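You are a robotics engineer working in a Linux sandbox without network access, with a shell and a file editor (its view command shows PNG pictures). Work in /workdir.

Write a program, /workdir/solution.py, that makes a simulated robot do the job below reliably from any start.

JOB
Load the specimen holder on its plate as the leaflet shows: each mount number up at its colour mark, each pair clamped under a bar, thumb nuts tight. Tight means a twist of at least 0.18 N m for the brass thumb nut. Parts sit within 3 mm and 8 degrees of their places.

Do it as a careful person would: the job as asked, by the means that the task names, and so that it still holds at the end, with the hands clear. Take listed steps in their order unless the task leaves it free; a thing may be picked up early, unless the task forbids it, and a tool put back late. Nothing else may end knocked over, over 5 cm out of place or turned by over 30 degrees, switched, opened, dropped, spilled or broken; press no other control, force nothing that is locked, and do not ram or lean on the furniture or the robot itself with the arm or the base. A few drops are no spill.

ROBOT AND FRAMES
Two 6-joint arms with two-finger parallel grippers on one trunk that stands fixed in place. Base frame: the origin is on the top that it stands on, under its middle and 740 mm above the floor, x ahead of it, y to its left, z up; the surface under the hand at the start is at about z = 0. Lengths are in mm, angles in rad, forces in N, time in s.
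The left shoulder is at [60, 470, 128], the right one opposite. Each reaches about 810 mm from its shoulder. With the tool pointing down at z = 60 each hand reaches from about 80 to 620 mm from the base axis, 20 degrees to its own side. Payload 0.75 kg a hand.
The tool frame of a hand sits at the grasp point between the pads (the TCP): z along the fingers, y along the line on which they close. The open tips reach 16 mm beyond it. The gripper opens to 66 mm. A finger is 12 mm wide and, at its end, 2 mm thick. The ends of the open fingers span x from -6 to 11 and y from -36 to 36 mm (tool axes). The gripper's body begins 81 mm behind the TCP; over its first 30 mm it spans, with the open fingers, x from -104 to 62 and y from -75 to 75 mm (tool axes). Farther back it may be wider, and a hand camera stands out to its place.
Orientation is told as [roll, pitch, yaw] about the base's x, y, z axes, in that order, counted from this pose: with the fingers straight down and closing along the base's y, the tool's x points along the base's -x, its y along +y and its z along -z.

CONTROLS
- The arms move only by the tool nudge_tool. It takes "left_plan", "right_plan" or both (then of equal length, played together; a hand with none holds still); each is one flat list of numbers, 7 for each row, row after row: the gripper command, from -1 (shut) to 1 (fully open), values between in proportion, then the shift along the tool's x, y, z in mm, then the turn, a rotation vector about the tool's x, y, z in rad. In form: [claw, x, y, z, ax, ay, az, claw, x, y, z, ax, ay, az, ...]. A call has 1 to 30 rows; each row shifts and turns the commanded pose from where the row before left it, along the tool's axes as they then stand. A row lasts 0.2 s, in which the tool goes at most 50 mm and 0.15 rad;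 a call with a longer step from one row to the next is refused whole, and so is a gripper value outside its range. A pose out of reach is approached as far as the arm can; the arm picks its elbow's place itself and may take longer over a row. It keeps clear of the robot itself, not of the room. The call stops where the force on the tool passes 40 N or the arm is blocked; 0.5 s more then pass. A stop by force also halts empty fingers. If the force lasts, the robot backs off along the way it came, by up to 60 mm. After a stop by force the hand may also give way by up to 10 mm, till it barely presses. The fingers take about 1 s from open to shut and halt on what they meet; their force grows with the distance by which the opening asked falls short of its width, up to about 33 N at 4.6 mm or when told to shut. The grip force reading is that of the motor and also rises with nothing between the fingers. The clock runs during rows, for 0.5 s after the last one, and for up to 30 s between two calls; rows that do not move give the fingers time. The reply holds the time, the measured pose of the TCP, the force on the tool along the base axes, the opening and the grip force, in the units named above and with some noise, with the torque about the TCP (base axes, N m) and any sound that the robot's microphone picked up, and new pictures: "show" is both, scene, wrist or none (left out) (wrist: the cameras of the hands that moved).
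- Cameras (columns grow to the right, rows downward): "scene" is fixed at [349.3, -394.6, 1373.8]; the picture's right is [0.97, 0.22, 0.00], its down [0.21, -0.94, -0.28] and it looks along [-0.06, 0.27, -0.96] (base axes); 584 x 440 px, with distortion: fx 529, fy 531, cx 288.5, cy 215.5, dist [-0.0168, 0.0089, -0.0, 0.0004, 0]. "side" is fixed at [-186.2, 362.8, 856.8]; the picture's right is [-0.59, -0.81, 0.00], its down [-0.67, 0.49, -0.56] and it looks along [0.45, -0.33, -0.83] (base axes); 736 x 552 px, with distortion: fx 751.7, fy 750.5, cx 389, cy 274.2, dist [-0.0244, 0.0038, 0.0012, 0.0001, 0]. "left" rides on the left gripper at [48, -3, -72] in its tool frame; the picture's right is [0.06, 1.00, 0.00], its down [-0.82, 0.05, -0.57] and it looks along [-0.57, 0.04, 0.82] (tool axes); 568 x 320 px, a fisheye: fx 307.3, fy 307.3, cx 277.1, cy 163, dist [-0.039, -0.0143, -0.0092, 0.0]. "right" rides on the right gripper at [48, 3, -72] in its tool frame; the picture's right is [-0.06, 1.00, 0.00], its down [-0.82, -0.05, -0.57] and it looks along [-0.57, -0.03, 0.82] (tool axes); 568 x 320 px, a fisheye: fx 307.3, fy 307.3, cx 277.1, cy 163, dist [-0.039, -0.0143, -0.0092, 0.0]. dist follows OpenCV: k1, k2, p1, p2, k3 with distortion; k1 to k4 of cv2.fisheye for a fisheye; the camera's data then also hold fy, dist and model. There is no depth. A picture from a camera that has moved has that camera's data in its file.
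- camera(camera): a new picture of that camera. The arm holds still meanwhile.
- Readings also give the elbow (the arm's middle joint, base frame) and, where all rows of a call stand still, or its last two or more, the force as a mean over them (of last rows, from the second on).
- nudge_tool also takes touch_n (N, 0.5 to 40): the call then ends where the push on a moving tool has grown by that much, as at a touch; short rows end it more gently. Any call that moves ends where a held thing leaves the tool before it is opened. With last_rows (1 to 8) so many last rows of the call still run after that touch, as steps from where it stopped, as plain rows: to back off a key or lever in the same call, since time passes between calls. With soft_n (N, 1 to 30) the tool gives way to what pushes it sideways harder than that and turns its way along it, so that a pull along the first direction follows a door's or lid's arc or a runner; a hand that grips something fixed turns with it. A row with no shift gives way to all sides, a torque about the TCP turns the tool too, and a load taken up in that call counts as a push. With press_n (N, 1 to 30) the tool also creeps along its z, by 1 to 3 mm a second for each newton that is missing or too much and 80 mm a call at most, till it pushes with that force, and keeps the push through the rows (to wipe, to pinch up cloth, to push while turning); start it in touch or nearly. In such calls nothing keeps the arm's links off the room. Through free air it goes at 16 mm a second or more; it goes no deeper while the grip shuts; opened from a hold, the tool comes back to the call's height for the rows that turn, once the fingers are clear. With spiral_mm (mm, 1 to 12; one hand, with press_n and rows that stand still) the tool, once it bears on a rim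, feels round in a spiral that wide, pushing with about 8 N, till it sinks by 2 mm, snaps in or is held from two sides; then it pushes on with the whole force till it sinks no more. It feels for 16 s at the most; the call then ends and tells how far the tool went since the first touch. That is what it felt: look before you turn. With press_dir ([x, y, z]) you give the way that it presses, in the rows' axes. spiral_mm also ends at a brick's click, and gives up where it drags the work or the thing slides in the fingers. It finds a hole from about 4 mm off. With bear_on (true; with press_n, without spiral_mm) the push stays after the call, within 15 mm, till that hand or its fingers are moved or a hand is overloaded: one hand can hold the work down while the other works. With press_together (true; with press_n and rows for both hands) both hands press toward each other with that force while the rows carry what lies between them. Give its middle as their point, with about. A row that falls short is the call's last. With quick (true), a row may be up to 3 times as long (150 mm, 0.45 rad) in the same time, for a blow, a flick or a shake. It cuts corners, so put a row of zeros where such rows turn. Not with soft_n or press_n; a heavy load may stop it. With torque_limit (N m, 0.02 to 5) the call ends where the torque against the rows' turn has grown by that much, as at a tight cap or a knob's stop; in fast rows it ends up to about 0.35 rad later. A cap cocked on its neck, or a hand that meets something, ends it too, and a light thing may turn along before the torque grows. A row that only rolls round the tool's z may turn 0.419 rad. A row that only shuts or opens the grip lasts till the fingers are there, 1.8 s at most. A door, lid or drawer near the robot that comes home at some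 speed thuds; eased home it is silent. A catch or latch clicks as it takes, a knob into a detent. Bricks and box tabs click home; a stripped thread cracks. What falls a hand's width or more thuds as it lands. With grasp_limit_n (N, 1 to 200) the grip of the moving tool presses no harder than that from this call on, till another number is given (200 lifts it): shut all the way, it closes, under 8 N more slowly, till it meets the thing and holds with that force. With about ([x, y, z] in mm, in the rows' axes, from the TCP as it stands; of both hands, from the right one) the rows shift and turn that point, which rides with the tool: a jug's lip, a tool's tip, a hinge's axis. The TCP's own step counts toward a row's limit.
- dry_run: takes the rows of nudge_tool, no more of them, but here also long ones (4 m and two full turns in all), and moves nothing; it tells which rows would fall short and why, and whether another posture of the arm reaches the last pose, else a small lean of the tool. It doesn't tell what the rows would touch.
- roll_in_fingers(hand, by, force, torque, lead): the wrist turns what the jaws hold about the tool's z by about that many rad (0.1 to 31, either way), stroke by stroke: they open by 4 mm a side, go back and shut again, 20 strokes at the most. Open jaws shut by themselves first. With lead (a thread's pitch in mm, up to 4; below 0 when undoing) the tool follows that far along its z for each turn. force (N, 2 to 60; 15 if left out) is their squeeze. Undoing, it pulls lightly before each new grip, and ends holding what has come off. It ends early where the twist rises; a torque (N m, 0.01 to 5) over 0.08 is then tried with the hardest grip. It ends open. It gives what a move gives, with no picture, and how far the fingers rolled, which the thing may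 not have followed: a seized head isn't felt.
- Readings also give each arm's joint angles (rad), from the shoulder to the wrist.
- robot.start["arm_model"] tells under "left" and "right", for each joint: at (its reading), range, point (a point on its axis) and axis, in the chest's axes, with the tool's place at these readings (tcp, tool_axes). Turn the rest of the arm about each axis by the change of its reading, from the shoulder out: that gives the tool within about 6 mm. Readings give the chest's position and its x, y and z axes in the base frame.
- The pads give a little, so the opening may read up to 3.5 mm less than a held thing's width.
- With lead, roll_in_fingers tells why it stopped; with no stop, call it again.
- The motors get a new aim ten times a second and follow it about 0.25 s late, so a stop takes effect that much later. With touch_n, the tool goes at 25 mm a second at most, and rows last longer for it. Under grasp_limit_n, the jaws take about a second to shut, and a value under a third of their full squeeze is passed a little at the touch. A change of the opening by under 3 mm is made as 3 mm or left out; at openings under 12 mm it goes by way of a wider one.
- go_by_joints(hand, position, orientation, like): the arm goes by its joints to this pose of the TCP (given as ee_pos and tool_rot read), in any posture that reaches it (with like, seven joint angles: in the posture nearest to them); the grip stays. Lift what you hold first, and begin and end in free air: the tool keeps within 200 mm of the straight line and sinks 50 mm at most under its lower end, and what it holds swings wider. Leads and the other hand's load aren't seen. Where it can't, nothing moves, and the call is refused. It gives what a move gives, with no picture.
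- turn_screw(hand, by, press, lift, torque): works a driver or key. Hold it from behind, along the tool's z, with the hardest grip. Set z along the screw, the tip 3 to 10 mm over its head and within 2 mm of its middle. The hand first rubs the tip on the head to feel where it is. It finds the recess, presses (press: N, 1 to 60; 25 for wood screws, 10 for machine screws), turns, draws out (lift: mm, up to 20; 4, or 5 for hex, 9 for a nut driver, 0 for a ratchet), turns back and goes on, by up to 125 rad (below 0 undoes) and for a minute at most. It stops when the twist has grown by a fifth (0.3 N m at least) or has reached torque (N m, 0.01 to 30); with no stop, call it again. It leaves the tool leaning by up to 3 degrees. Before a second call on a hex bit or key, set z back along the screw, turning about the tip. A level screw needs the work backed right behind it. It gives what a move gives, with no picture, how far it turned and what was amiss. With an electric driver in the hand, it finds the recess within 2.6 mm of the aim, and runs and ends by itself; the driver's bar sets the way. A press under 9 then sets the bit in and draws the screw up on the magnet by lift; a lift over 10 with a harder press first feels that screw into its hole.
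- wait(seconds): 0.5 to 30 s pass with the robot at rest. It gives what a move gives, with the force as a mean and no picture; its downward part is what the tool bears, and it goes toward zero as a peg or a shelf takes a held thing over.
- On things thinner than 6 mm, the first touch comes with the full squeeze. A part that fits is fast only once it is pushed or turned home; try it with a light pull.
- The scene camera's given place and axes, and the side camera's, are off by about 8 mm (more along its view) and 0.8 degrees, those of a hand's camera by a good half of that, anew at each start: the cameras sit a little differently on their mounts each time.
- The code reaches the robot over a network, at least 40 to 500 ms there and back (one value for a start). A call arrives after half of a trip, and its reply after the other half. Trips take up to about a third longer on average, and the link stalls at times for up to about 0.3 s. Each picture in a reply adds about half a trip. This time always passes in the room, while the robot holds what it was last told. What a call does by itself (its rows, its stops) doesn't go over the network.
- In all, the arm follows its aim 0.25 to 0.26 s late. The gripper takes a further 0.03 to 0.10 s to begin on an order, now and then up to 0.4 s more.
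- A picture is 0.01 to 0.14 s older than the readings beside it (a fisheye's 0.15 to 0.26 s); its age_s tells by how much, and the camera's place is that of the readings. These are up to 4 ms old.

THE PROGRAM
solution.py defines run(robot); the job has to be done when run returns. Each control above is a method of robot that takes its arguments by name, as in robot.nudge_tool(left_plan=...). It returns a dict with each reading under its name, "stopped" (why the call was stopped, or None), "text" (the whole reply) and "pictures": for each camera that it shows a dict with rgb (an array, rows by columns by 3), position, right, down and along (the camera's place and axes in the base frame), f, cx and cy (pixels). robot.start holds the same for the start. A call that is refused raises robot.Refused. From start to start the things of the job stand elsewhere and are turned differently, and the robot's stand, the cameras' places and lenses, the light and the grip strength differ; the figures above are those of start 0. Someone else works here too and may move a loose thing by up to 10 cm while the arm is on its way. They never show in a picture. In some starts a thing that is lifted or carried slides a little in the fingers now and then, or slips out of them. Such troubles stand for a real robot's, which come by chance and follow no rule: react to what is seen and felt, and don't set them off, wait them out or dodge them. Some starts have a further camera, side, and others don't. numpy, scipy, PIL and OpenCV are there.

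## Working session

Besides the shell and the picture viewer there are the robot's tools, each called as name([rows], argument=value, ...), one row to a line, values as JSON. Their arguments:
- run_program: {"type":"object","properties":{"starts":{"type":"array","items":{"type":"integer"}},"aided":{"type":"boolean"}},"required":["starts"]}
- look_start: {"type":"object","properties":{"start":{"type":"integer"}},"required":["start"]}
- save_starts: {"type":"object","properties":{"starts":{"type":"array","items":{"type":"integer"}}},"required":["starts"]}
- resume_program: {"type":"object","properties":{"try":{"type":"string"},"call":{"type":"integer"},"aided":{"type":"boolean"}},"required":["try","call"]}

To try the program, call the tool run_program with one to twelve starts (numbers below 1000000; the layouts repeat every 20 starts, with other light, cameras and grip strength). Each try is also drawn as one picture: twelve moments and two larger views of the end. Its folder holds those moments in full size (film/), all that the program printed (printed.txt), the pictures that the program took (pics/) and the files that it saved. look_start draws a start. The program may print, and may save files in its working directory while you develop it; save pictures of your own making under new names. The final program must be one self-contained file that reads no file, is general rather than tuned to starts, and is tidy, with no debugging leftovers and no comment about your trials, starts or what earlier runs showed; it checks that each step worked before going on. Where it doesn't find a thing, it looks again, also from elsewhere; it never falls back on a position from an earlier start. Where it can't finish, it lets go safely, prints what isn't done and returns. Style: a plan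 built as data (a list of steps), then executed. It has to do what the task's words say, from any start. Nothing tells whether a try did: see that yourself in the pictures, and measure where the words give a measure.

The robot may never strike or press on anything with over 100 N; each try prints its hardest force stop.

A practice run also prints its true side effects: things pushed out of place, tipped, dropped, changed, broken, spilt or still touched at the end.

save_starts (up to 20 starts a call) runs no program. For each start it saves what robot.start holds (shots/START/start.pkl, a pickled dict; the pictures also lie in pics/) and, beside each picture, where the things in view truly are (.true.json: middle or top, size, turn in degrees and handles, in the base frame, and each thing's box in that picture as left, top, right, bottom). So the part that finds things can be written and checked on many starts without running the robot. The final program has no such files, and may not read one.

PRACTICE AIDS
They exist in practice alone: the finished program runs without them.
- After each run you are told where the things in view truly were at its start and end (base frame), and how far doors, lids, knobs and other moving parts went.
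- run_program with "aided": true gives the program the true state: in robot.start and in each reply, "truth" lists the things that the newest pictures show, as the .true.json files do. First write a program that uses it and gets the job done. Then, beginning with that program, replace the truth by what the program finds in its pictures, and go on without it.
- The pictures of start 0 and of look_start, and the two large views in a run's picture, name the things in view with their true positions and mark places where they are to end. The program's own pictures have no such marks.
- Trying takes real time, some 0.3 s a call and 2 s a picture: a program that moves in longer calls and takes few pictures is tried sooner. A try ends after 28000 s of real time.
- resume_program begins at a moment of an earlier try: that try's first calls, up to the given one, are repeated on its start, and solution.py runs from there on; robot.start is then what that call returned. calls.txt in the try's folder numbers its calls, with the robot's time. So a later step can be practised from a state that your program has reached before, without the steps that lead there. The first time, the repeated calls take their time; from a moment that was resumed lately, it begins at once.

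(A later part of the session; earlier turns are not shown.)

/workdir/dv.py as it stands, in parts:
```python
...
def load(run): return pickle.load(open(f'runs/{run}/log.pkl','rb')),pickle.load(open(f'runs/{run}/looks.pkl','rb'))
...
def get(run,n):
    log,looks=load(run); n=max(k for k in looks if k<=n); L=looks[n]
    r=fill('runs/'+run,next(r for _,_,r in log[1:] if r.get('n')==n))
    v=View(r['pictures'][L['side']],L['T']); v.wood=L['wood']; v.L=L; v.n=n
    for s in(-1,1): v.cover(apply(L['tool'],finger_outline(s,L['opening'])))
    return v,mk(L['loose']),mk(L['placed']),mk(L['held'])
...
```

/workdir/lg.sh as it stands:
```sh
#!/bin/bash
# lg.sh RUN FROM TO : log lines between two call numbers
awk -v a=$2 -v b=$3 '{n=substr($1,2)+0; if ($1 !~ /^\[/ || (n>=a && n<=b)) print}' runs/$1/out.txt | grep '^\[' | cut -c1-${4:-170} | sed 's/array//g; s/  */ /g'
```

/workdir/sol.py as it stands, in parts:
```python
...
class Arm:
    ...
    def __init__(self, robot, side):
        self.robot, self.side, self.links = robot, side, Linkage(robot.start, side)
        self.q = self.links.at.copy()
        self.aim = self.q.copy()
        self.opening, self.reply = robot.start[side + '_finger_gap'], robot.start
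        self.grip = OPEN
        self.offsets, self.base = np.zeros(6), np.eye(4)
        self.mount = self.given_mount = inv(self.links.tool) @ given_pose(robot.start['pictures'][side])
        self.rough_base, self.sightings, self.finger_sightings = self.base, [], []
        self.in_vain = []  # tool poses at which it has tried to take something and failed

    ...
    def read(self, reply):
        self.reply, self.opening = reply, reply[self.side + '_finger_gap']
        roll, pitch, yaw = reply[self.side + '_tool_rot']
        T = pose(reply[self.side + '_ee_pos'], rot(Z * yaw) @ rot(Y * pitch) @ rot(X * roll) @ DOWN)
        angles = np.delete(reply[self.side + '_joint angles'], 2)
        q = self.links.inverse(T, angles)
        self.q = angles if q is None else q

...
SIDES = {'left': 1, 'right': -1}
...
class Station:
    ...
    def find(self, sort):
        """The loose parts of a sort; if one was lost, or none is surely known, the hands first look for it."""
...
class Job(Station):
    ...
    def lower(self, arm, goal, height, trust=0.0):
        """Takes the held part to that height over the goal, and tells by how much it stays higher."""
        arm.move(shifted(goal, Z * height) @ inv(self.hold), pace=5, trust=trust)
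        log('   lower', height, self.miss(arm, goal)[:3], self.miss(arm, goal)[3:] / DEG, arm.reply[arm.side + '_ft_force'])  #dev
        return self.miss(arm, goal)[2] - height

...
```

run_program(starts=[3010,3012,3002,3005,3018,1003,1014,1015], aided=true)

```text
start 3010: the program ran to its end; ended at 723 s after 281 calls; force stops 0; side effects: none; picture: runs/038_start3010/film.png
truly, at the start (base frame, mm): six-place holder disc middle [320.0, 160.0, 41.0], turned -90.0 degrees; red bolt section mount middle [270.0, -175.0, 23.0], turned -90.0 degrees; red bolt section mount middle [390.0, -304.0, 23.0], turned -50.0 degrees; mount clamp bar middle [265.0, 300.0, 25.0], turned -90.0 degrees; green bolt section mount middle [396.0, -226.0, 23.0], turned -162.0 degrees; green bolt section mount middle [270.0, -295.0, 23.0], turned -90.0 degrees; mount clamp bar middle [320.0, 300.0, 25.0], turned -90.0 degrees; black bolt section mount middle [360.0, -175.0, 23.0], turned -90.0 degrees; black bolt section mount middle [270.0, -235.0, 23.0], turned -90.0 degrees; mount clamp bar middle [375.0, 300.0, 25.0], turned -90.0 degrees; brass thumb nut middle [260.0, -365.0, 20.0], turned -90.0 degrees; brass thumb nut middle [292.0, -408.0, 20.0], turned -10.0 degrees; brass thumb nut middle [406.0, -426.0, 20.0], turned 3.0 degrees; loading plate middle [320.0, -35.0, 26.0], turned -90.0 degrees; specimen holder work board middle [310.0, -35.0, 10.0], turned -90.0 degrees; specimen holder leaflet middle [545.0, -35.0, 133.0], turned -90.0 degrees
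truly, at the end (base frame, mm): six-place holder disc middle [321.0, -35.0, 45.0], turned -90.0 degrees; red bolt section mount middle [281.0, -57.0, 38.0], turned -71.0 degrees; red bolt section mount middle [282.0, -12.0, 38.0], turned 26.0 degrees; mount clamp bar middle [265.0, 300.0, 25.0], turned -90.0 degrees; green bolt section mount middle [360.0, -57.0, 38.0], turned 170.0 degrees; green bolt section mount middle [321.0, -80.0, 38.0], turned -71.0 degrees; mount clamp bar middle [320.0, 300.0, 25.0], turned -90.0 degrees; black bolt section mount middle [360.0, -12.0, 38.0], turned -135.0 degrees; black bolt section mount middle [321.0, 11.0, 38.0], turned 83.0 degrees; mount clamp bar middle [375.0, 300.0, 25.0], turned -90.0 degrees; brass thumb nut middle [260.0, -365.0, 20.0], turned -90.0 degrees; brass thumb nut middle [292.0, -408.0, 20.0], turned -10.0 degrees; brass thumb nut middle [406.0, -426.0, 20.0], turned 3.0 degrees; orange cloth middle [279.0, -532.0, 22.0], its own corners [[346.0, -505.0, 17.0], [326.0, -617.0, 22.0], [333.0, -561.0, 52.0], [242.0, -446.0, 1.0]], 22% lying open; loading plate middle [320.0, -35.0, 26.0], turned -90.0 degrees; specimen holder work board middle [310.0, -35.0, 10.0], turned -90.0 degrees
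red mount 1 into its pocket: injected drop
red mount 2 into its pocket: injected drop
green mount 1 into its pocket: injected drop
green mount 2 into its pocket: injected drop
black mount 1 into its pocket: injected drop
black mount 2 into its pocket: injected drop

start 3012: the program ran to its end; ended at 749 s after 292 calls; force stops 0; side effects: none; picture: runs/038_start3012/film.png
truly, at the start (base frame, mm): six-place holder disc middle [320.0, 160.0, 41.0], turned -90.0 degrees; red bolt section mount middle [270.0, -175.0, 23.0], turned -90.0 degrees; red bolt section mount middle [360.0, -295.0, 23.0], turned -90.0 degrees; mount clamp bar middle [265.0, 300.0, 25.0], turned -90.0 degrees; green bolt section mount middle [366.0, -248.0, 23.0], turned 156.0 degrees; green bolt section mount middle [262.0, -312.0, 23.0], turned -157.0 degrees; mount clamp bar middle [320.0, 300.0, 25.0], turned -90.0 degrees; black bolt section mount middle [398.0, -186.0, 23.0], turned 22.0 degrees; black bolt section mount middle [251.0, -228.0, 23.0], turned 129.0 degrees; mount clamp bar middle [375.0, 300.0, 25.0], turned -90.0 degrees; brass thumb nut middle [236.0, -379.0, 20.0], turned -60.0 degrees; brass thumb nut middle [344.0, -400.0, 20.0], turned -114.0 degrees; brass thumb nut middle [417.0, -399.0, 20.0], turned 34.0 degrees; loading plate middle [320.0, -35.0, 26.0], turned -90.0 degrees; specimen holder work board middle [310.0, -35.0, 10.0], turned -90.0 degrees; specimen holder leaflet middle [545.0, -35.0, 133.0], turned -90.0 degrees
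truly, at the end (base frame, mm): six-place holder disc middle [320.0, -35.0, 45.0], turned -90.0 degrees; red bolt section mount middle [282.0, -58.0, 38.0], turned -69.0 degrees; red bolt section mount middle [282.0, -13.0, 38.0], turned -40.0 degrees; mount clamp bar middle [265.0, 300.0, 25.0], turned -90.0 degrees; green bolt section mount middle [320.0, -79.0, 42.0], turned -175.0 degrees; green bolt section mount middle [254.0, -316.0, 23.0], turned -168.0 degrees; mount clamp bar middle [320.0, 300.0, 25.0], turned -90.0 degrees; black bolt section mount middle [398.0, -186.0, 23.0], turned 23.0 degrees; black bolt section mount middle [251.0, -228.0, 23.0], turned 129.0 degrees; mount clamp bar middle [375.0, 300.0, 25.0], turned -90.0 degrees; brass thumb nut middle [236.0, -379.0, 20.0], turned -60.0 degrees; brass thumb nut middle [344.0, -400.0, 20.0], turned -114.0 degrees; brass thumb nut middle [417.0, -399.0, 20.0], turned 34.0 degrees; orange cloth middle [279.0, -532.0, 22.0], its own corners [[346.0, -505.0, 17.0], [326.0, -617.0, 22.0], [333.0, -561.0, 52.0], [242.0, -446.0, 1.0]], 22% lying open; loading plate middle [320.0, -35.0, 26.0], turned -90.0 degrees; specimen holder work board middle [310.0, -35.0, 10.0], turned -90.0 degrees
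red mount 1 into its pocket: injected drop
red mount 2 into its pocket: injected drop
green mount 1 into its pocket: injected drop
green mount 1 into its pocket: it cannot be got hold of
green mount 1 into its pocket: it cannot be got hold of
green mount 1 into its pocket: it cannot be got hold of
Not done: green mount 1 into its pocket
Not done: green mount 2 into its pocket
Not done: black mount 1 into its pocket
Not done: black mount 2 into its pocket

start 3002: the program ran to its end; ended at 757 s after 324 calls; force stops 0; side effects: none; picture: runs/038_start3002/film.png
truly, at the start (base frame, mm): six-place holder disc middle [320.0, 160.0, 41.0], turned -90.0 degrees; red bolt section mount middle [255.0, -179.0, 23.0], turned 81.0 degrees; red bolt section mount middle [407.0, -284.0, 23.0], turned -54.0 degrees; mount clamp bar middle [265.0, 300.0, 25.0], turned -90.0 degrees; green bolt section mount middle [405.0, -206.0, 23.0], turned 85.0 degrees; green bolt section mount middle [305.0, -290.0, 23.0], turned -103.0 degrees; mount clamp bar middle [320.0, 300.0, 25.0], turned -90.0 degrees; black bolt section mount middle [360.0, -175.0, 23.0], turned -90.0 degrees; black bolt section mount middle [270.0, -235.0, 23.0], turned -90.0 degrees; mount clamp bar middle [375.0, 300.0, 25.0], turned -90.0 degrees; brass thumb nut middle [267.0, -377.0, 20.0], turned 158.0 degrees; brass thumb nut middle [331.0, -418.0, 20.0], turned -153.0 degrees; brass thumb nut middle [378.0, -424.0, 20.0], turned 177.0 degrees; loading plate middle [320.0, -35.0, 26.0], turned -90.0 degrees; specimen holder work board middle [310.0, -35.0, 10.0], turned -90.0 degrees; specimen holder leaflet middle [545.0, -35.0, 133.0], turned -90.0 degrees
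truly, at the end (base frame, mm): six-place holder disc middle [320.0, -35.0, 45.0], turned -90.0 degrees; red bolt section mount middle [280.0, -58.0, 38.0], turned -21.0 degrees; red bolt section mount middle [281.0, -12.0, 38.0], turned 36.0 degrees; mount clamp bar middle [265.0, 300.0, 25.0], turned -90.0 degrees; green bolt section mount middle [447.0, -122.0, 25.0], turned 103.0 degrees; green bolt section mount middle [320.0, -80.0, 38.0], turned -72.0 degrees; mount clamp bar middle [320.0, 300.0, 25.0], turned -90.0 degrees; black bolt section mount middle [353.0, -176.0, 23.0], turned -90.0 degrees; black bolt section mount middle [270.0, -235.0, 23.0], turned -90.0 degrees; mount clamp bar middle [375.0, 300.0, 25.0], turned -90.0 degrees; brass thumb nut middle [267.0, -377.0, 20.0], turned 158.0 degrees; brass thumb nut middle [331.0, -418.0, 20.0], turned -153.0 degrees; brass thumb nut middle [378.0, -424.0, 20.0], turned 177.0 degrees; orange cloth middle [279.0, -532.0, 22.0], its own corners [[346.0, -505.0, 17.0], [326.0, -617.0, 22.0], [333.0, -561.0, 52.0], [242.0, -446.0, 1.0]], 22% lying open; specimen holder work board middle [310.0, -35.0, 10.0], turned -90.0 degrees; loading plate middle [320.0, -35.0, 26.0], turned -90.0 degrees
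red mount 1 into its pocket: injected drop
red mount 2 into its pocket: injected drop
green mount 1 into its pocket: injected drop
green mount 2 into its pocket: injected drop
  [318] nudge_tool stopped: None ['right hand out of reach, approached as far as the arm can']
green mount 2 into its pocket: the right arm was stopped (out of reach)
  [320] nudge_tool stopped: None ['right hand out of reach, approached as far as the arm can']
green mount 2 into its pocket: the right arm was stopped (out of reach)
  [322] nudge_tool stopped: None ['right hand out of reach, approached as far as the arm can']
green mount 2 into its pocket: the right arm was stopped (out of reach)
  [324] nudge_tool stopped: None ['right hand out of reach, approached as far as the arm can']
Not done: green mount 2 into its pocket
Not done: black mount 1 into its pocket
Not done: black mount 2 into its pocket

start 3005: the program ran to its end; ended at 544 s after 266 calls; force stops 0; side effects: none; picture: runs/038_start3005/film.png
truly, at the start (base frame, mm): six-place holder disc middle [320.0, 160.0, 41.0], turned -90.0 degrees; red bolt section mount middle [270.0, -175.0, 23.0], turned -90.0 degrees; red bolt section mount middle [360.0, -295.0, 23.0], turned -90.0 degrees; mount clamp bar middle [265.0, 300.0, 25.0], turned -90.0 degrees; green bolt section mount middle [360.0, -235.0, 23.0], turned -90.0 degrees; green bolt section mount middle [251.0, -287.0, 23.0], turned -24.0 degrees; mount clamp bar middle [320.0, 300.0, 25.0], turned -90.0 degrees; black bolt section mount middle [412.0, -173.0, 23.0], turned -158.0 degrees; black bolt section mount middle [270.0, -235.0, 23.0], turned -90.0 degrees; mount clamp bar middle [375.0, 300.0, 25.0], turned -90.0 degrees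; brass thumb nut middle [285.0, -361.0, 20.0], turned 71.0 degrees; brass thumb nut middle [336.0, -416.0, 20.0], turned 94.0 degrees; brass thumb nut middle [408.0, -320.0, 20.0], turned -90.0 degrees; orange cloth middle [279.0, -532.0, 22.0], its own corners [[346.0, -505.0, 17.0], [326.0, -617.0, 22.0], [333.0, -561.0, 52.0], [242.0, -446.0, 1.0]], 22% lying open
truly, at the end (base frame, mm): six-place holder disc middle [321.0, -35.0, 45.0], turned -90.0 degrees; red bolt section mount middle [282.0, -57.0, 38.0], turned 145.0 degrees; red bolt section mount middle [282.0, -12.0, 38.0], turned -21.0 degrees; mount clamp bar middle [265.0, 300.0, 25.0], turned -90.0 degrees; green bolt section mount middle [321.0, -80.0, 38.0], turned -71.0 degrees; green bolt section mount middle [359.0, -57.0, 38.0], turned 151.0 degrees; mount clamp bar middle [320.0, 300.0, 25.0], turned -90.0 degrees; black bolt section mount middle [321.0, 11.0, 38.0], turned 167.0 degrees; black bolt section mount middle [360.0, -12.0, 38.0], turned -5.0 degrees; mount clamp bar middle [375.0, 300.0, 25.0], turned -90.0 degrees; brass thumb nut middle [285.0, -361.0, 20.0], turned 71.0 degrees; brass thumb nut middle [336.0, -416.0, 20.0], turned 94.0 degrees; brass thumb nut middle [408.0, -320.0, 20.0], turned -90.0 degrees; orange cloth middle [279.0, -532.0, 22.0], its own corners [[346.0, -505.0, 17.0], [326.0, -617.0, 22.0], [333.0, -561.0, 52.0], [242.0, -446.0, 1.0]], 22% lying open; loading plate middle [320.0, -35.0, 26.0], turned -90.0 degrees; specimen holder work board middle [310.0, -35.0, 10.0], turned -90.0 degrees
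red mount 1 into its pocket: injected drop
red mount 2 into its pocket: injected drop
green mount 1 into its pocket: injected drop
green mount 2 into its pocket: injected drop
black mount 1 into its pocket: injected drop
black mount 2 into its pocket: injected drop

start 3018: the program ran to its end; ended at 978 s after 395 calls; force stops 0; side effects: none; picture: runs/038_start3018/film.png
truly, at the start (base frame, mm): six-place holder disc middle [320.0, 160.0, 41.0], turned -90.0 degrees; red bolt section mount middle [283.0, -157.0, 23.0], turned -124.0 degrees; red bolt section mount middle [411.0, -278.0, 23.0], turned -155.0 degrees; mount clamp bar middle [265.0, 300.0, 25.0], turned -90.0 degrees; green bolt section mount middle [360.0, -235.0, 23.0], turned -90.0 degrees; green bolt section mount middle [265.0, -323.0, 23.0], turned 129.0 degrees; mount clamp bar middle [320.0, 300.0, 25.0], turned -90.0 degrees; black bolt section mount middle [393.0, -186.0, 23.0], turned 13.0 degrees; black bolt section mount middle [270.0, -235.0, 23.0], turned -90.0 degrees; mount clamp bar middle [375.0, 300.0, 25.0], turned -90.0 degrees; brass thumb nut middle [299.0, -409.0, 20.0], turned 17.0 degrees; brass thumb nut middle [326.0, -342.0, 20.0], turned 169.0 degrees; brass thumb nut middle [425.0, -339.0, 20.0], turned -47.0 degrees; orange cloth middle [279.0, -532.0, 22.0], its own corners [[346.0, -505.0, 17.0], [326.0, -617.0, 22.0], [333.0, -561.0, 52.0], [242.0, -446.0, 1.0]], 22% lying open; loading plate middle [320.0, -35.0, 26.0], turned -90.0 degrees; specimen holder work board middle [310.0, -35.0, 10.0], turned -90.0 degrees
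truly, at the end (base frame, mm): six-place holder disc middle [320.0, -35.0, 45.0], turned -90.0 degrees; red bolt section mount middle [282.0, -58.0, 38.0], turned 67.0 degrees; red bolt section mount middle [281.0, -14.0, 38.0], turned -139.0 degrees; mount clamp bar middle [265.0, 300.0, 25.0], turned -90.0 degrees; green bolt section mount middle [360.0, -58.0, 38.0], turned -95.0 degrees; green bolt section mount middle [320.0, -80.0, 38.0], turned 128.0 degrees; mount clamp bar middle [320.0, 300.0, 25.0], turned -90.0 degrees; black bolt section mount middle [359.0, -12.0, 38.0], turned -65.0 degrees; black bolt section mount middle [320.0, 9.0, 38.0], turned -11.0 degrees; mount clamp bar middle [375.0, 300.0, 25.0], turned -90.0 degrees; brass thumb nut middle [299.0, -409.0, 20.0], turned 17.0 degrees; brass thumb nut middle [326.0, -342.0, 20.0], turned 169.0 degrees; brass thumb nut middle [425.0, -339.0, 20.0], turned -46.0 degrees; orange cloth middle [279.0, -532.0, 22.0], its own corners [[346.0, -505.0, 17.0], [326.0, -617.0, 22.0], [333.0, -561.0, 52.0], [242.0, -446.0, 1.0]], 22% lying open; loading plate middle [320.0, -35.0, 26.0], turned -90.0 degrees; specimen holder work board middle [310.0, -35.0, 10.0], turned -90.0 degrees
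red mount 1 into its pocket: injected drop
red mount 2 into its pocket: injected drop
green mount 1 into its pocket: injected drop
green mount 2 into its pocket: injected drop
green mount 2 into its pocket: it cannot be got hold of
black mount 1 into its pocket: injected drop
black mount 2 into its pocket: injected drop

start 1003: the program ran to its end; ended at 1057 s after 453 calls; force stops 4, the hardest at 47 N; side effects: none; picture: runs/038_start1003/film.png
truly, at the start (base frame, mm): six-place holder disc middle [320.0, 160.0, 41.0], turned -90.0 degrees; red bolt section mount middle [264.0, -168.0, 23.0], turned -166.0 degrees; red bolt section mount middle [427.0, -307.0, 23.0], turned 118.0 degrees; mount clamp bar middle [265.0, 300.0, 25.0], turned -90.0 degrees; green bolt section mount middle [359.0, -206.0, 23.0], turned 12.0 degrees; green bolt section mount middle [305.0, -309.0, 23.0], turned -115.0 degrees; mount clamp bar middle [320.0, 300.0, 25.0], turned -90.0 degrees; black bolt section mount middle [366.0, -157.0, 23.0], turned -7.0 degrees; black bolt section mount middle [296.0, -226.0, 23.0], turned -77.0 degrees; mount clamp bar middle [375.0, 300.0, 25.0], turned -90.0 degrees; brass thumb nut middle [214.0, -372.0, 20.0], turned -61.0 degrees; brass thumb nut middle [336.0, -393.0, 20.0], turned 100.0 degrees; brass thumb nut middle [409.0, -448.0, 13.0], turned -2.0 degrees; loading plate middle [320.0, -35.0, 26.0], turned -90.0 degrees; specimen holder work board middle [310.0, -35.0, 10.0], turned -90.0 degrees; specimen holder leaflet middle [545.0, -35.0, 133.0], turned -90.0 degrees
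truly, at the end (base frame, mm): six-place holder disc middle [292.0, 211.0, 45.0], turned -94.0 degrees; red bolt section mount middle [255.0, 236.0, 38.0], turned -124.0 degrees; red bolt section mount middle [252.0, 191.0, 38.0], turned -158.0 degrees; mount clamp bar middle [309.0, 175.0, 54.0], turned -153.0 degrees; green bolt section mount middle [329.0, 186.0, 38.0], turned 30.0 degrees; green bolt section mount middle [289.0, 166.0, 38.0], turned -91.0 degrees; mount clamp bar middle [253.0, 214.0, 54.0], turned -95.0 degrees; black bolt section mount middle [295.0, 255.0, 38.0], turned -54.0 degrees; black bolt section mount middle [333.0, 230.0, 38.0], turned -125.0 degrees; mount clamp bar middle [314.0, 243.0, 54.0], turned 147.0 degrees; brass thumb nut middle [253.0, 214.0, 72.0], turned 60.0 degrees; brass thumb nut middle [277.0, -35.0, 20.0], turned -61.0 degrees; brass thumb nut middle [409.0, -449.0, 13.0], turned 0.0 degrees; loading plate middle [293.0, 211.0, 26.0], turned -94.0 degrees; specimen holder work board middle [283.0, 211.0, 10.0], turned -94.0 degrees; orange cloth middle [279.0, -532.0, 21.0], its own corners [[346.0, -505.0, 17.0], [326.0, -617.0, 22.0], [333.0, -561.0, 52.0], [240.0, -446.0, 1.0]], 22% lying open
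disc onto the pins: injected drop
green mount 2 into its pocket: injected drop
black mount 1 into its pocket: injected drop
bar over the red pair: injected drop
bar over the green pair: injected drop
nut onto the stud over the red pair: injected drop
nut onto the stud over the red pair: the right arm was stopped (stopped in row 14 (right hand): the held thing left the tool; the commanded pose is now the measured one)
  [386] nudge_tool stopped: stopped in row 3 (left hand): the force on the tool passed its limit at 44 N (the readings are from after the stop); the commanded pose is now the measured one []
nut onto the stud over the red pair: the left arm was stopped (stopped in row 3 (left hand): the force on the tool passed its limit at 44 N (the readings are from after the stop); the commanded pose is now the measured one)
  [391] nudge_tool stopped: stopped in row 6 (left hand): the force on the tool passed its limit at 47 N (the readings are from after the stop); the commanded pose is now the measured one []
  [392] nudge_tool stopped: stopped in row 5 (left hand): the force on the tool passed its limit at 40 N (the readings are from after the stop); the commanded pose is now the measured one []
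  [395] nudge_tool stopped: stopped in row 5 (left hand): the force on the tool passed its limit at 45 N (the readings are from after the stop); the commanded pose is now the measured one []
nut onto the stud over the red pair: it is not at its place
Not done: nut onto the stud over the red pair
Not done: nut onto the stud over the green pair
Not done: nut onto the stud over the black pair

start 1014: the program ran to its end; ended at 1417 s after 560 calls; force stops 0; side effects: none; picture: runs/038_start1014/film.png
truly, at the start (base frame, mm): six-place holder disc middle [320.0, 160.0, 41.0], turned -90.0 degrees; red bolt section mount middle [270.0, -175.0, 23.0], turned -90.0 degrees; red bolt section mount middle [455.0, -301.0, 11.0], turned 29.0 degrees; mount clamp bar middle [265.0, 300.0, 25.0], turned -90.0 degrees; green bolt section mount middle [390.0, -226.0, 23.0], turned 6.0 degrees; green bolt section mount middle [298.0, -295.0, 23.0], turned 176.0 degrees; mount clamp bar middle [320.0, 300.0, 25.0], turned -90.0 degrees; black bolt section mount middle [360.0, -175.0, 23.0], turned -90.0 degrees; black bolt section mount middle [288.0, -235.0, 23.0], turned 151.0 degrees; mount clamp bar middle [375.0, 300.0, 25.0], turned -90.0 degrees; brass thumb nut middle [293.0, -406.0, 20.0], turned 0.0 degrees; brass thumb nut middle [320.0, -365.0, 20.0], turned -90.0 degrees; brass thumb nut middle [451.0, -425.0, 10.0], turned 93.0 degrees; loading plate middle [320.0, -35.0, 26.0], turned -90.0 degrees; specimen holder work board middle [310.0, -35.0, 10.0], turned -90.0 degrees; specimen holder leaflet middle [545.0, -35.0, 133.0], turned -90.0 degrees
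truly, at the end (base frame, mm): six-place holder disc middle [321.0, -35.0, 45.0], turned -90.0 degrees; red bolt section mount middle [282.0, -13.0, 38.0], turned -43.0 degrees; red bolt section mount middle [282.0, -58.0, 38.0], turned -90.0 degrees; mount clamp bar middle [341.0, -69.0, 54.0], turned -150.0 degrees; green bolt section mount middle [360.0, -57.0, 38.0], turned -38.0 degrees; green bolt section mount middle [321.0, -80.0, 38.0], turned -168.0 degrees; mount clamp bar middle [282.0, -36.0, 54.0], turned -90.0 degrees; black bolt section mount middle [360.0, -12.0, 38.0], turned -14.0 degrees; black bolt section mount middle [320.0, 10.0, 38.0], turned 106.0 degrees; mount clamp bar middle [280.0, 50.0, 33.0], turned 135.0 degrees; brass thumb nut middle [293.0, -406.0, 20.0], turned 0.0 degrees; brass thumb nut middle [320.0, -365.0, 20.0], turned -90.0 degrees; brass thumb nut middle [451.0, -425.0, 10.0], turned 93.0 degrees; orange cloth middle [279.0, -532.0, 22.0], its own corners [[346.0, -505.0, 17.0], [326.0, -617.0, 22.0], [333.0, -561.0, 52.0], [242.0, -446.0, 1.0]], 22% lying open; loading plate middle [320.0, -35.0, 26.0], turned -90.0 degrees; specimen holder work board middle [310.0, -35.0, 10.0], turned -90.0 degrees
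disc onto the pins: injected drop
green mount 1 into its pocket: injected drop
bar over the red pair: injected drop
bar over the green pair: injected drop
bar over the black pair: injected drop
  [470] nudge_tool stopped: None ['left hand out of reach, approached as far as the arm can']
bar over the black pair: the left arm was stopped (out of reach)
  [472] nudge_tool stopped: None ['left hand out of reach, approached as far as the arm can']
bar over the black pair: the left arm was stopped (out of reach)
  [558] nudge_tool stopped: None ['left hand out of reach, approached as far as the arm can']
bar over the black pair: the left arm was stopped (out of reach)
  [560] nudge_tool stopped: None ['left hand out of reach, approached as far as the arm can']
Not done: bar over the black pair
Not done: nut onto the stud over the red pair
Not done: nut onto the stud over the green pair
Not done: nut onto the stud over the black pair

start 1015: the program ran to its end; ended at 1091 s after 482 calls; force stops 0; side effects: none; picture: runs/038_start1015/film.png
truly, at the start (base frame, mm): six-place holder disc middle [320.0, 160.0, 41.0], turned -90.0 degrees; red bolt section mount middle [274.0, -155.0, 23.0], turned -137.0 degrees; red bolt section mount middle [452.0, -320.0, 17.0], turned -116.0 degrees; mount clamp bar middle [265.0, 300.0, 25.0], turned -90.0 degrees; green bolt section mount middle [360.0, -235.0, 23.0], turned -90.0 degrees; green bolt section mount middle [301.0, -290.0, 23.0], turned -141.0 degrees; mount clamp bar middle [320.0, 300.0, 25.0], turned -90.0 degrees; black bolt section mount middle [364.0, -186.0, 23.0], turned -94.0 degrees; black bolt section mount middle [296.0, -229.0, 23.0], turned 134.0 degrees; mount clamp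 bar middle [375.0, 300.0, 25.0], turned -90.0 degrees; brass thumb nut middle [271.0, -383.0, 20.0], turned 97.0 degrees; brass thumb nut middle [320.0, -365.0, 20.0], turned -90.0 degrees; brass thumb nut middle [451.0, -434.0, 10.0], turned -88.0 degrees; orange cloth middle [279.0, -532.0, 22.0], its own corners [[346.0, -505.0, 17.0], [326.0, -617.0, 22.0], [333.0, -561.0, 52.0], [242.0, -446.0, 1.0]], 22% lying open; loading plate middle [320.0, -35.0, 26.0], turned -90.0 degrees; specimen holder work board middle [310.0, -35.0, 10.0], turned -90.0 degrees
truly, at the end (base frame, mm): six-place holder disc middle [320.0, -36.0, 45.0], turned -90.0 degrees; red bolt section mount middle [281.0, -13.0, 38.0], turned -88.0 degrees; red bolt section mount middle [281.0, -58.0, 38.0], turned 29.0 degrees; mount clamp bar middle [340.0, -2.0, 54.0], turned 152.0 degrees; green bolt section mount middle [320.0, -80.0, 38.0], turned -75.0 degrees; green bolt section mount middle [359.0, -58.0, 38.0], turned -45.0 degrees; mount clamp bar middle [340.0, -69.0, 54.0], turned -151.0 degrees; black bolt section mount middle [320.0, 10.0, 38.0], turned -148.0 degrees; black bolt section mount middle [359.0, -13.0, 38.0], turned -151.0 degrees; mount clamp bar middle [281.0, -36.0, 54.0], turned -90.0 degrees; brass thumb nut middle [339.0, -69.0, 72.0], turned 15.0 degrees; brass thumb nut middle [281.0, -35.0, 72.0], turned 159.0 degrees; brass thumb nut middle [340.0, -2.0, 72.0], turned -170.0 degrees; orange cloth middle [279.0, -532.0, 22.0], its own corners [[346.0, -505.0, 17.0], [326.0, -617.0, 22.0], [333.0, -561.0, 52.0], [242.0, -446.0, 1.0]], 22% lying open; loading plate middle [320.0, -36.0, 26.0], turned -90.0 degrees; specimen holder work board middle [310.0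, -35.0, 10.0], turned -90.0 degrees
disc onto the pins: injected drop
red mount 1 into its pocket: injected drop
red mount 2 into its pocket: injected drop
green mount 1 into its pocket: injected drop
black mount 2 into its pocket: injected drop
bar over the red pair: injected drop
bar over the red pair: the left arm was stopped (stopped in row 7 (left hand): the held thing left the tool; the commanded pose is now the measured one)
bar over the green pair: injected drop
bar over the black pair: injected drop
nut onto the stud over the green pair: injected drop
```

```bash
cd /workdir; ./lg.sh 038_start1003 335 400 210 | grep -v "loose "
```

```text
[335 724] lower 19 [ 0.52 0.73 20.23] [ 0.02 -0.02 -0.15] [4.6, -6.5, -1.2]
[336 725] lower 12 [-0.67 -0.06 10.35] [0.42 0.31 0.34] [-2.0, 3.1, -0.2]
[337 727] lower -4 [ 0.35 -0.32 0.53] [-0.13 -0.23 0.35] [2.7, -5.5, 4.5]
[340 730] look left 54 0.74 [ 0.59 0.48 -0.95] [-0.26 -0.21 0.02]
[340 730] host 178 0.93 [ 0.51 -0.16 1.32] [-0.08 0.11 0.07]
[340 730] sits bar 65 0.77 [ 0.99 -0.8 -1.66] [-0.03 0.14 1.09] ('true', ([20., 33., 54.]), 151.0, 0)
[340 730] STEP nut onto the stud over the red pair
[340 730] MARK
[340 730] choose right [-105.4 -337.59 19.48] 0 hand 0 lean 0 False
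[341 738] crossed 393 50 [0.59 2.01 0.31]
[342 741] crossed 230 68 [-1.12 1.88 0.83]
[343 741] look right 30 1.0 [-0.9 -0.41 -0. ] [-0.06 0.08 -0.17]
[343 741] pick nut brass [-105.3 -336.23 19.58] 0.82 change [0.1 1.36 0.1 ] [-0. -0. 0.07] ('true', ([-106., -337., 20.]), -61.0, 0)
[345 746] at [ 1.1 -0.1 0.05]
[346 747] gripped 24.5 32.7
[348 755] DROP nut [ -79.5 -200.39 89.13]
[348 755] TROUBLE injected drop None
[350 758] STEP nut onto the stud over the red pair
[350 758] MARK
[351 764] crossed 33 50 [ 1.4 1.66 -0.31]
[352 764] look right 135 0.85 [-1.45 -0.32 -0.37] [ 0.01 -0.19 -0.05]
[352 764] found nut brass [-124.06 -239.45 19.51] 0 0.69
[353 771] crossed 20 50 [-0.61 -0.08 -0.34]
[354 771] look right 56 0.95 [-0.83 0.06 -0.08] [ 0.04 -0.04 -0.03]
[354 771] choose right [-123.02 -238.55 19.5 ] 0 hand 0 lean 0 False
[356 782] crossed 65 50 [ 0.24 0.33 -0.77]
[357 782] look right 35 1.0 [-0.78 -0.13 0.09] [0.02 0.02 0.05]
[357 782] pick nut brass [-123.95 -240.8 19.34] 0.76 change [-0.93 -2.25 -0.16] [-5.13 4.29 1.15] ('true', ([-123., -240., 20.]), -145.0, 180)
[359 786] at [-0.42 0.02 0.01]
[360 787] gripped 24.7 32.8
[362 799] crossed 264 92 [-0.64 -0.99 -4.33]
[363 799] held [0.76, 0.69] [-0.65 -0.27 0.24] [-0.09 0.62 0. ] at [-0.51 -0.26 12.78]
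[363 799] look right 82 0.81 [0.06 0.17 0.45] [ 0.08 0.07 -0.02]
[363 799] host 116 0.91 [ 1.19 -0.72 0.95] [-0.13 0.1 0.23]
[364 800] lower 15 [ 0.4 1.2 15.2] [ 0.53 -0.18 0.05] [0.8, 1.8, 1.3]
[365 801] lower 12.5 [-0.15 0.21 12.76] [0.08 0.02 0.06] [0.9, -0.1, 0.7]
[366 802] lower 10.5 [ 0.14 -0.12 11.94] [-0.04 0.06 -0.17] [-0.6, 0.3, 1.1]
[367 804] lower 4.5 [-0.9 -1.29 5.74] [0.03 0.14 0.24] [-0.8, -2.6, 8.5]
[368 807] first 5.742497290773031 [-1.96 0.06 5.76] [-0.8, -2.4, 3.8] 0.05858286106108386 ('true', ([-41., -2., 74.]), 55.0, 174)
[369 811] TROUBLE the right arm was stopped (stopped in row 14 (right hand): the held thing left the tool; the commanded pose is now the measured one) None
[371 814] STEP nut onto the stud over the red pair
[371 814] MARK
[373 827] crossed 37 50 [-0.65 0.46 -1.51]
[374 827] look right 76 0.58 [3.47 0.57 0.43] [ 0.05 -0.33 -0.45]
[374 827] found nut brass [-41.59 -8.26 66.52] 180 0.69
[375 833] crossed 49 50 [ 1.06 -0.12 -1.6 ]
[376 833] look right 163 0.76 [5.15 2.46 3.39] [ 0.62 -0.08 -0.36]
[376 833] choose left [-43.6 -10.55 66.54] 180 hand 50 lean 130 [-20. 260. 19.5]
[377 856] crossed 331 50 [-2.66 -0.27 0.38]
[378 861] crossed 382 50 [-1.24 -0.48 -7.72]
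[379 861] look left 40 0.4 [-0.65 0.62 -3.17] [0.27 0.11 1.16]
[379 861] pick nut brass [-46.71 -8.7 66.59] 0.67 change [-3.11 1.85 0.05] [-0. 0. -0.49] ('true', ([-45., -8., 72.]), 60.0, 180)
[381 864] at [-0.86 -0.56 -0.72]
[382 866] gripped 24.5 32.9
[384 874] crossed 257 104 [-13.32 -9.76 18.04]
[385 874] held [0.46, 0.26] [-0.65 -0.46 0.05] [0.07 0.48 0.17] at [ 1.66 -0.46 13.12]
[385 874] look left 15 0.56 [ 0.6 -1.31 -1.35] [-0.63 -0.86 0.17]
[386 876] TROUBLE the left arm was stopped (stopped in row 3 (left hand): the force on the tool passed its limit at 44 N (the readings are from after the stop); the commanded pose is now the measured one) None
[389 883] crossed 39 74 [ 3.71 -6.55 18.5 ]
[390 883] held [0.4, 0.38] [-0.15 0.4 0.03] [-0. 0.37 -0.01] at [ 2.16 0.4 13.1 ]
[390 883] look left 15 0.41 [ 0.47 -0.83 -2.58] [-0.45 -0.24 0.12]
[393 894] crossed 20 68 [ 3.8 -6.71 18.03]
[394 894] held [0.33, 0.42] [-0.38 -0.82 -3.71] [-0.32 -6.86 -1.03] at [ 1.93 -0.82 9.36]
[394 894] look left 14 0.37 [ 0.45 -0.7 -2.37] [-0.38 -0.03 0.04]
[398 902] STEP nut onto the stud over the red pair
[398 902] MARK
[399 906] crossed 34 50 [-1.11 -0.53 0.52]
[400 906] look left 12 0.13 [ 1.95 -3.18 -2.83] [-1.04 -0.07 -0.21]
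```

```bash
cd /workdir && ./lg.sh 038_start3002 296 324 190 | grep -v "loose "; echo; ./lg.sh 038_start1014 455 480 190; cat > n26.py <<'E'
from dv import *
import sys
run,lo,hi=sys.argv[1],int(sys.argv[2]),int(sys.argv[3])
for name,a,r in load(run)[0][1:]:
    for s in SIDES:
        if lo<=r.get('n',0)<=hi and s+'_plan' in a:
            P=np.array(a[s+'_plan']).reshape(-1,7)
            print(r['n'],s[0],len(P),'g',P[0,0].round(2),P[:,1:4].sum(0).round(),r[s+'_ee_pos'],r[s+'_ft_force'],np.delete(r[s+'_joint angles'],2),r[s+'_finger_gap'],[l[l.find('can:'):][:130] for l in r['text'].split('\n') if 'reach' in l], 'STOP' if r['stopped'] else '')
E
python n26.py 038_start3002 314 324; python n26.py 038_start1014 466 474;python n26.py 038_start1014 556 560
```

```text
[296 693] crossed 221 50 [ 4.3 -0.93 -1.44]
[297 696] crossed 248 50 [-3.64 0.18 -2.39]
[298 696] look left 92 1.0 [-0.33 -0.59 1.01] [0.17 0.01 0.01]
[299 700] crossed 248 50 [ 1.59 1.16 -2.35]
[300 704] crossed 390 50 [-1.95 2.88 -7.9 ]
[301 704] look right 13 0.93 [0. 0.07 0.04] [ 0.02 -0.05 0.09]
[302 710] crossed 391 50 [ 1.19 1.2 -2.8 ]
[303 714] crossed 345 50 [-1.24 -4.88 -3.7 ]
[304 714] look left 47 1.0 [ 0.13 -0.07 -0.16] [0.01 0.02 0.08]
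[305 718] crossed 346 50 [ 1.89 0.13 -4.73]
[306 724] crossed 462 50 [-0.35 2.13 -7.1 ]
[307 724] look right 33 1.0 [0.23 0.02 0.08] [ 0. -0. -0.07]
[308 729] crossed 462 50 [ 0.47 -1.94 -5.06]
[309 732] crossed 155 50 [-0.69 -1.72 0.78]
[310 732] look left 118 1.0 [-0.68 -0.17 -0.04] [ 0.01 -0.07 0.08]
[311 735] crossed 156 50 [ 0.1 2.42 -2.48]
[312 739] crossed 338 50 [-2.29 2.14 -5.24]
[313 739] look right 46 1.0 [ 0.18 0.1 -0.72] [-0.07 -0.05 -0.01]
[314 744] crossed 338 50 [ 3.38 0.25 -1.8 ]
[315 746] crossed 85 50 [-1.94 -0.69 -0.6 ]
[316 746] look left 94 1.0 [ 0.29 -0.27 -0.44] [ 0.01 -0.06 0.07]
[317 748] crossed 87 50 [1.15 0.77 1.88]
[318 751] TROUBLE the right arm was stopped (out of reach) None
[319 752] STEP green mount 2 into its pocket
[319 752] MARK
[320 753] TROUBLE the right arm was stopped (out of reach) None
[321 754] STEP green mount 2 into its pocket
[321 754] MARK
[322 755] TROUBLE the right arm was stopped (out of reach) None
[324 756] END cpu 102

[455 1119] crossed 460 50 [ 0.19 -0.06 -4.27]
[456 1122] crossed 241 50 [-1.6 -1.27 -2.64]
[457 1122] look left 50 1.0 [-0.27 0.44 -0.21] [0.17 0.16 0.18]
[458 1130] crossed 302 50 [ 0.67 -0.55 -2.55]
[459 1130] look left 31 1.0 [-0.13 0.3 -0.22] [ 0.11 0.06 -0.03]
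[460 1136] crossed 409 50 [-0.81 0.61 -4.18]
[461 1139] crossed 262 50 [-0.6 2.58 -2.39]
[462 1139] look right 97 0.94 [ 1.04 -6.86 0.41] [ 1.65 0.35 -0.06]
[463 1142] crossed 101 50 [-0.52 0.63 -0.27]
[464 1142] look right 27 0.9 [-0.47 -0.86 0.59] [ 0.26 0.04 -0.03]
[465 1146] crossed 199 50 [ 1.88 1.45 -0.52]
[466 1146] look right 95 0.99 [ 0.35 -0.46 -0.37] [ 0.04 0.06 -0.05]
[467 1152] crossed 299 50 [-1.28 -1.67 -5.53]
[468 1152] look right 30 1.0 [ 0.06 -0.01 0.02] [ 0.01 -0.01 -0.04]
[469 1158] crossed 407 50 [-0.34 -1.61 -4.31]
[470 1161] TROUBLE the left arm was stopped (out of reach) None
[471 1162] STEP bar over the black pair
[471 1162] MARK
[472 1164] TROUBLE the left arm was stopped (out of reach) None
[474 1167] STEP bar over the black pair
[474 1167] MARK
[475 1172] crossed 360 50 [ 3.69 6.36 -7.14]
[476 1172] look left 110 0.96 [-0.24 0.35 -0.24] [-0.01 -0.04 -0.07]
[477 1178] crossed 50 50 [-0.71 0.06 0.88]
[478 1178] look left 68 1.0 [ 0.18 -0.05 -0.11] [-0.01 0.04 0.05]
[480 1189] crossed 66 50 [ 1.29 -0.54 -0.57]
314 r 18 g 1.0 [106. 306. -56.] [86.6, -278.0, 217.4] [-0.3, -2.1, -2.3] [ 1.47 -0.51  2.09 -0.03  1.62  1.37] 65.8 [] 
315 l 7 g 1.0 [ 61. -33.  52.] [12.9, 234.7, 169.8] [0.5, 0.2, 1.8] [ 1.76 -0.37  2.14  0.02  1.38  1.76] 65.9 [] 
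317 l 7 g 1.0 [-63.  31. -58.] [76.7, 268.6, 221.5] [1.1, -0.8, -1.0] [ 1.46 -0.52  2.08  0.03  1.58  1.46] 65.9 [] 
318 r 13 g 1.0 [  72. -195.   52.] [39.2, -460.2, 168.6] [-1.2, 5.1, 1.3] [ 3.02 -1.21  2.52 -0.04  1.87  2.91] 65.8 ['can: row 10 (row 10: joint 1 at its end (1 is at the shoulder); short by 13.0 mm and 0.017 rad)'] 
319 r 2 g 1.0 [0. 0. 0.] [39.2, -460.4, 168.5] [-0.1, 3.0, 0.5] [ 3.02 -1.21  2.52 -0.04  1.87  2.92] 65.8 [] 
320 r 25 g 1.0 [-362.  215.   26.] [40.1, -460.8, 168.2] [-0.4, 0.9, 1.2] [ 3.02 -1.22  2.52 -0.04  1.88  2.91] 65.8 ["can: row 1 (row 1: the arm would meet the robot's body; short by 3.0 mm and 0.017 rad)"] 
321 r 2 g 1.0 [0. 0. 0.] [40.2, -460.8, 168.0] [-1.7, 1.0, 1.5] [ 3.02 -1.22  2.52 -0.04  1.88  2.91] 65.8 [] 
322 r 25 g 1.0 [-361.  215.   26.] [40.3, -460.9, 167.9] [-1.6, 0.3, 1.6] [ 3.02 -1.22  2.52 -0.04  1.88  2.91] 65.8 ["can: row 1 (row 1: the arm would meet the robot's body; short by 6.0 mm and 0.017 rad)"] 
323 r 2 g 1.0 [0. 0. 0.] [41.0, -461.2, 167.8] [-0.8, 2.0, 1.1] [ 3.01 -1.22  2.52 -0.04  1.88  2.9 ] 65.8 [] 
324 r 16 g 1.0 [-61. 178. -56.] [41.0, -461.2, 167.8] [-1.5, 0.7, 1.0] [ 3.01 -1.22  2.52 -0.04  1.88  2.9 ] 65.8 ["can: row 1 (row 1: the arm would meet the robot's body; short by 7.0 mm and 0.017 rad)"] 
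467 r 16 g 1.0 [-300.   16.   -0.] [417.6, -486.0, 165.3] [-3.5, 1.0, -1.7] [-0.05  0.03  1.74  0.01  1.39  0.01] 65.6 [] 
469 r 21 g 1.0 [355. 195. -52.] [77.7, -274.1, 216.6] [-0.1, -1.6, -1.2] [ 1.49 -0.53  2.1  -0.01  1.59  1.54] 65.6 [] 
470 l 15 g 1.0 [ 87. 241.  45.] [16.4, 460.4, 176.7] [-0.2, -0.4, 1.8] [ 3.04 -1.17  2.48 -0.03  1.79  3.05] 65.6 ['can: row 11 (row 11: joint 1, 6 at its end (1 is at the shoulder); short by 18.0 mm and 0.035 rad)'] 
471 l 2 g 1.0 [0. 0. 0.] [16.3, 460.9, 176.6] [-1.0, -0.8, 0.1] [ 3.06 -1.17  2.48 -0.03  1.79  3.04] 65.6 [] 
472 l 22 g 1.0 [-165. -321.   66.] [42.0, 468.1, 175.5] [-19.4, -4.4, 1.2] [ 3.05 -1.26  2.5  -0.    1.89  3.02] 64.9 ["can: row 3 (row 3: the arm would meet the robot's body; short by 6.0 mm and 0.017 rad)"] 
473 l 2 g 1.0 [0. 0. 0.] [42.2, 468.1, 175.6] [-20.2, -3.7, 1.6] [ 3.05 -1.27  2.5  -0.    1.89  3.02] 64.9 [] 
474 l 8 g 1.0 [  1.  -2. -34.] [50.1, 469.6, 204.2] [1.1, 0.2, -2.3] [ 2.97 -1.23  2.39  0.01  1.99  2.97] 65.6 [] 
557 r 8 g 1.0 [-62. -53. -54.] [74.9, -272.1, 222.2] [0.3, 0.1, -2.5] [ 1.48 -0.53  2.09  0.02  1.59  1.53] 65.6 [] 
558 l 15 g 1.0 [ 90. 237.  46.] [17.0, 460.5, 178.1] [-0.6, -0.1, 2.2] [ 3.05 -1.18  2.48 -0.03  1.79  3.05] 65.6 ['can: row 11 (row 11: joint 1, 6 at its end (1 is at the shoulder); short by 18.0 mm and 0.035 rad)'] 
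559 l 2 g 1.0 [0. 0. 0.] [16.6, 460.9, 177.7] [-1.1, -1.0, 2.7] [ 3.06 -1.18  2.48 -0.03  1.79  3.04] 65.6 [] 
560 l 16 g 1.0 [ -74. -201.  -35.] [41.4, 467.3, 174.7] [-20.0, -4.6, 1.2] [ 3.04 -1.27  2.5  -0.    1.89  3.03] 64.9 ["can: row 3 (row 3: the arm would meet the robot's body; short by 7.0 mm and 0.017 rad)"] 
```

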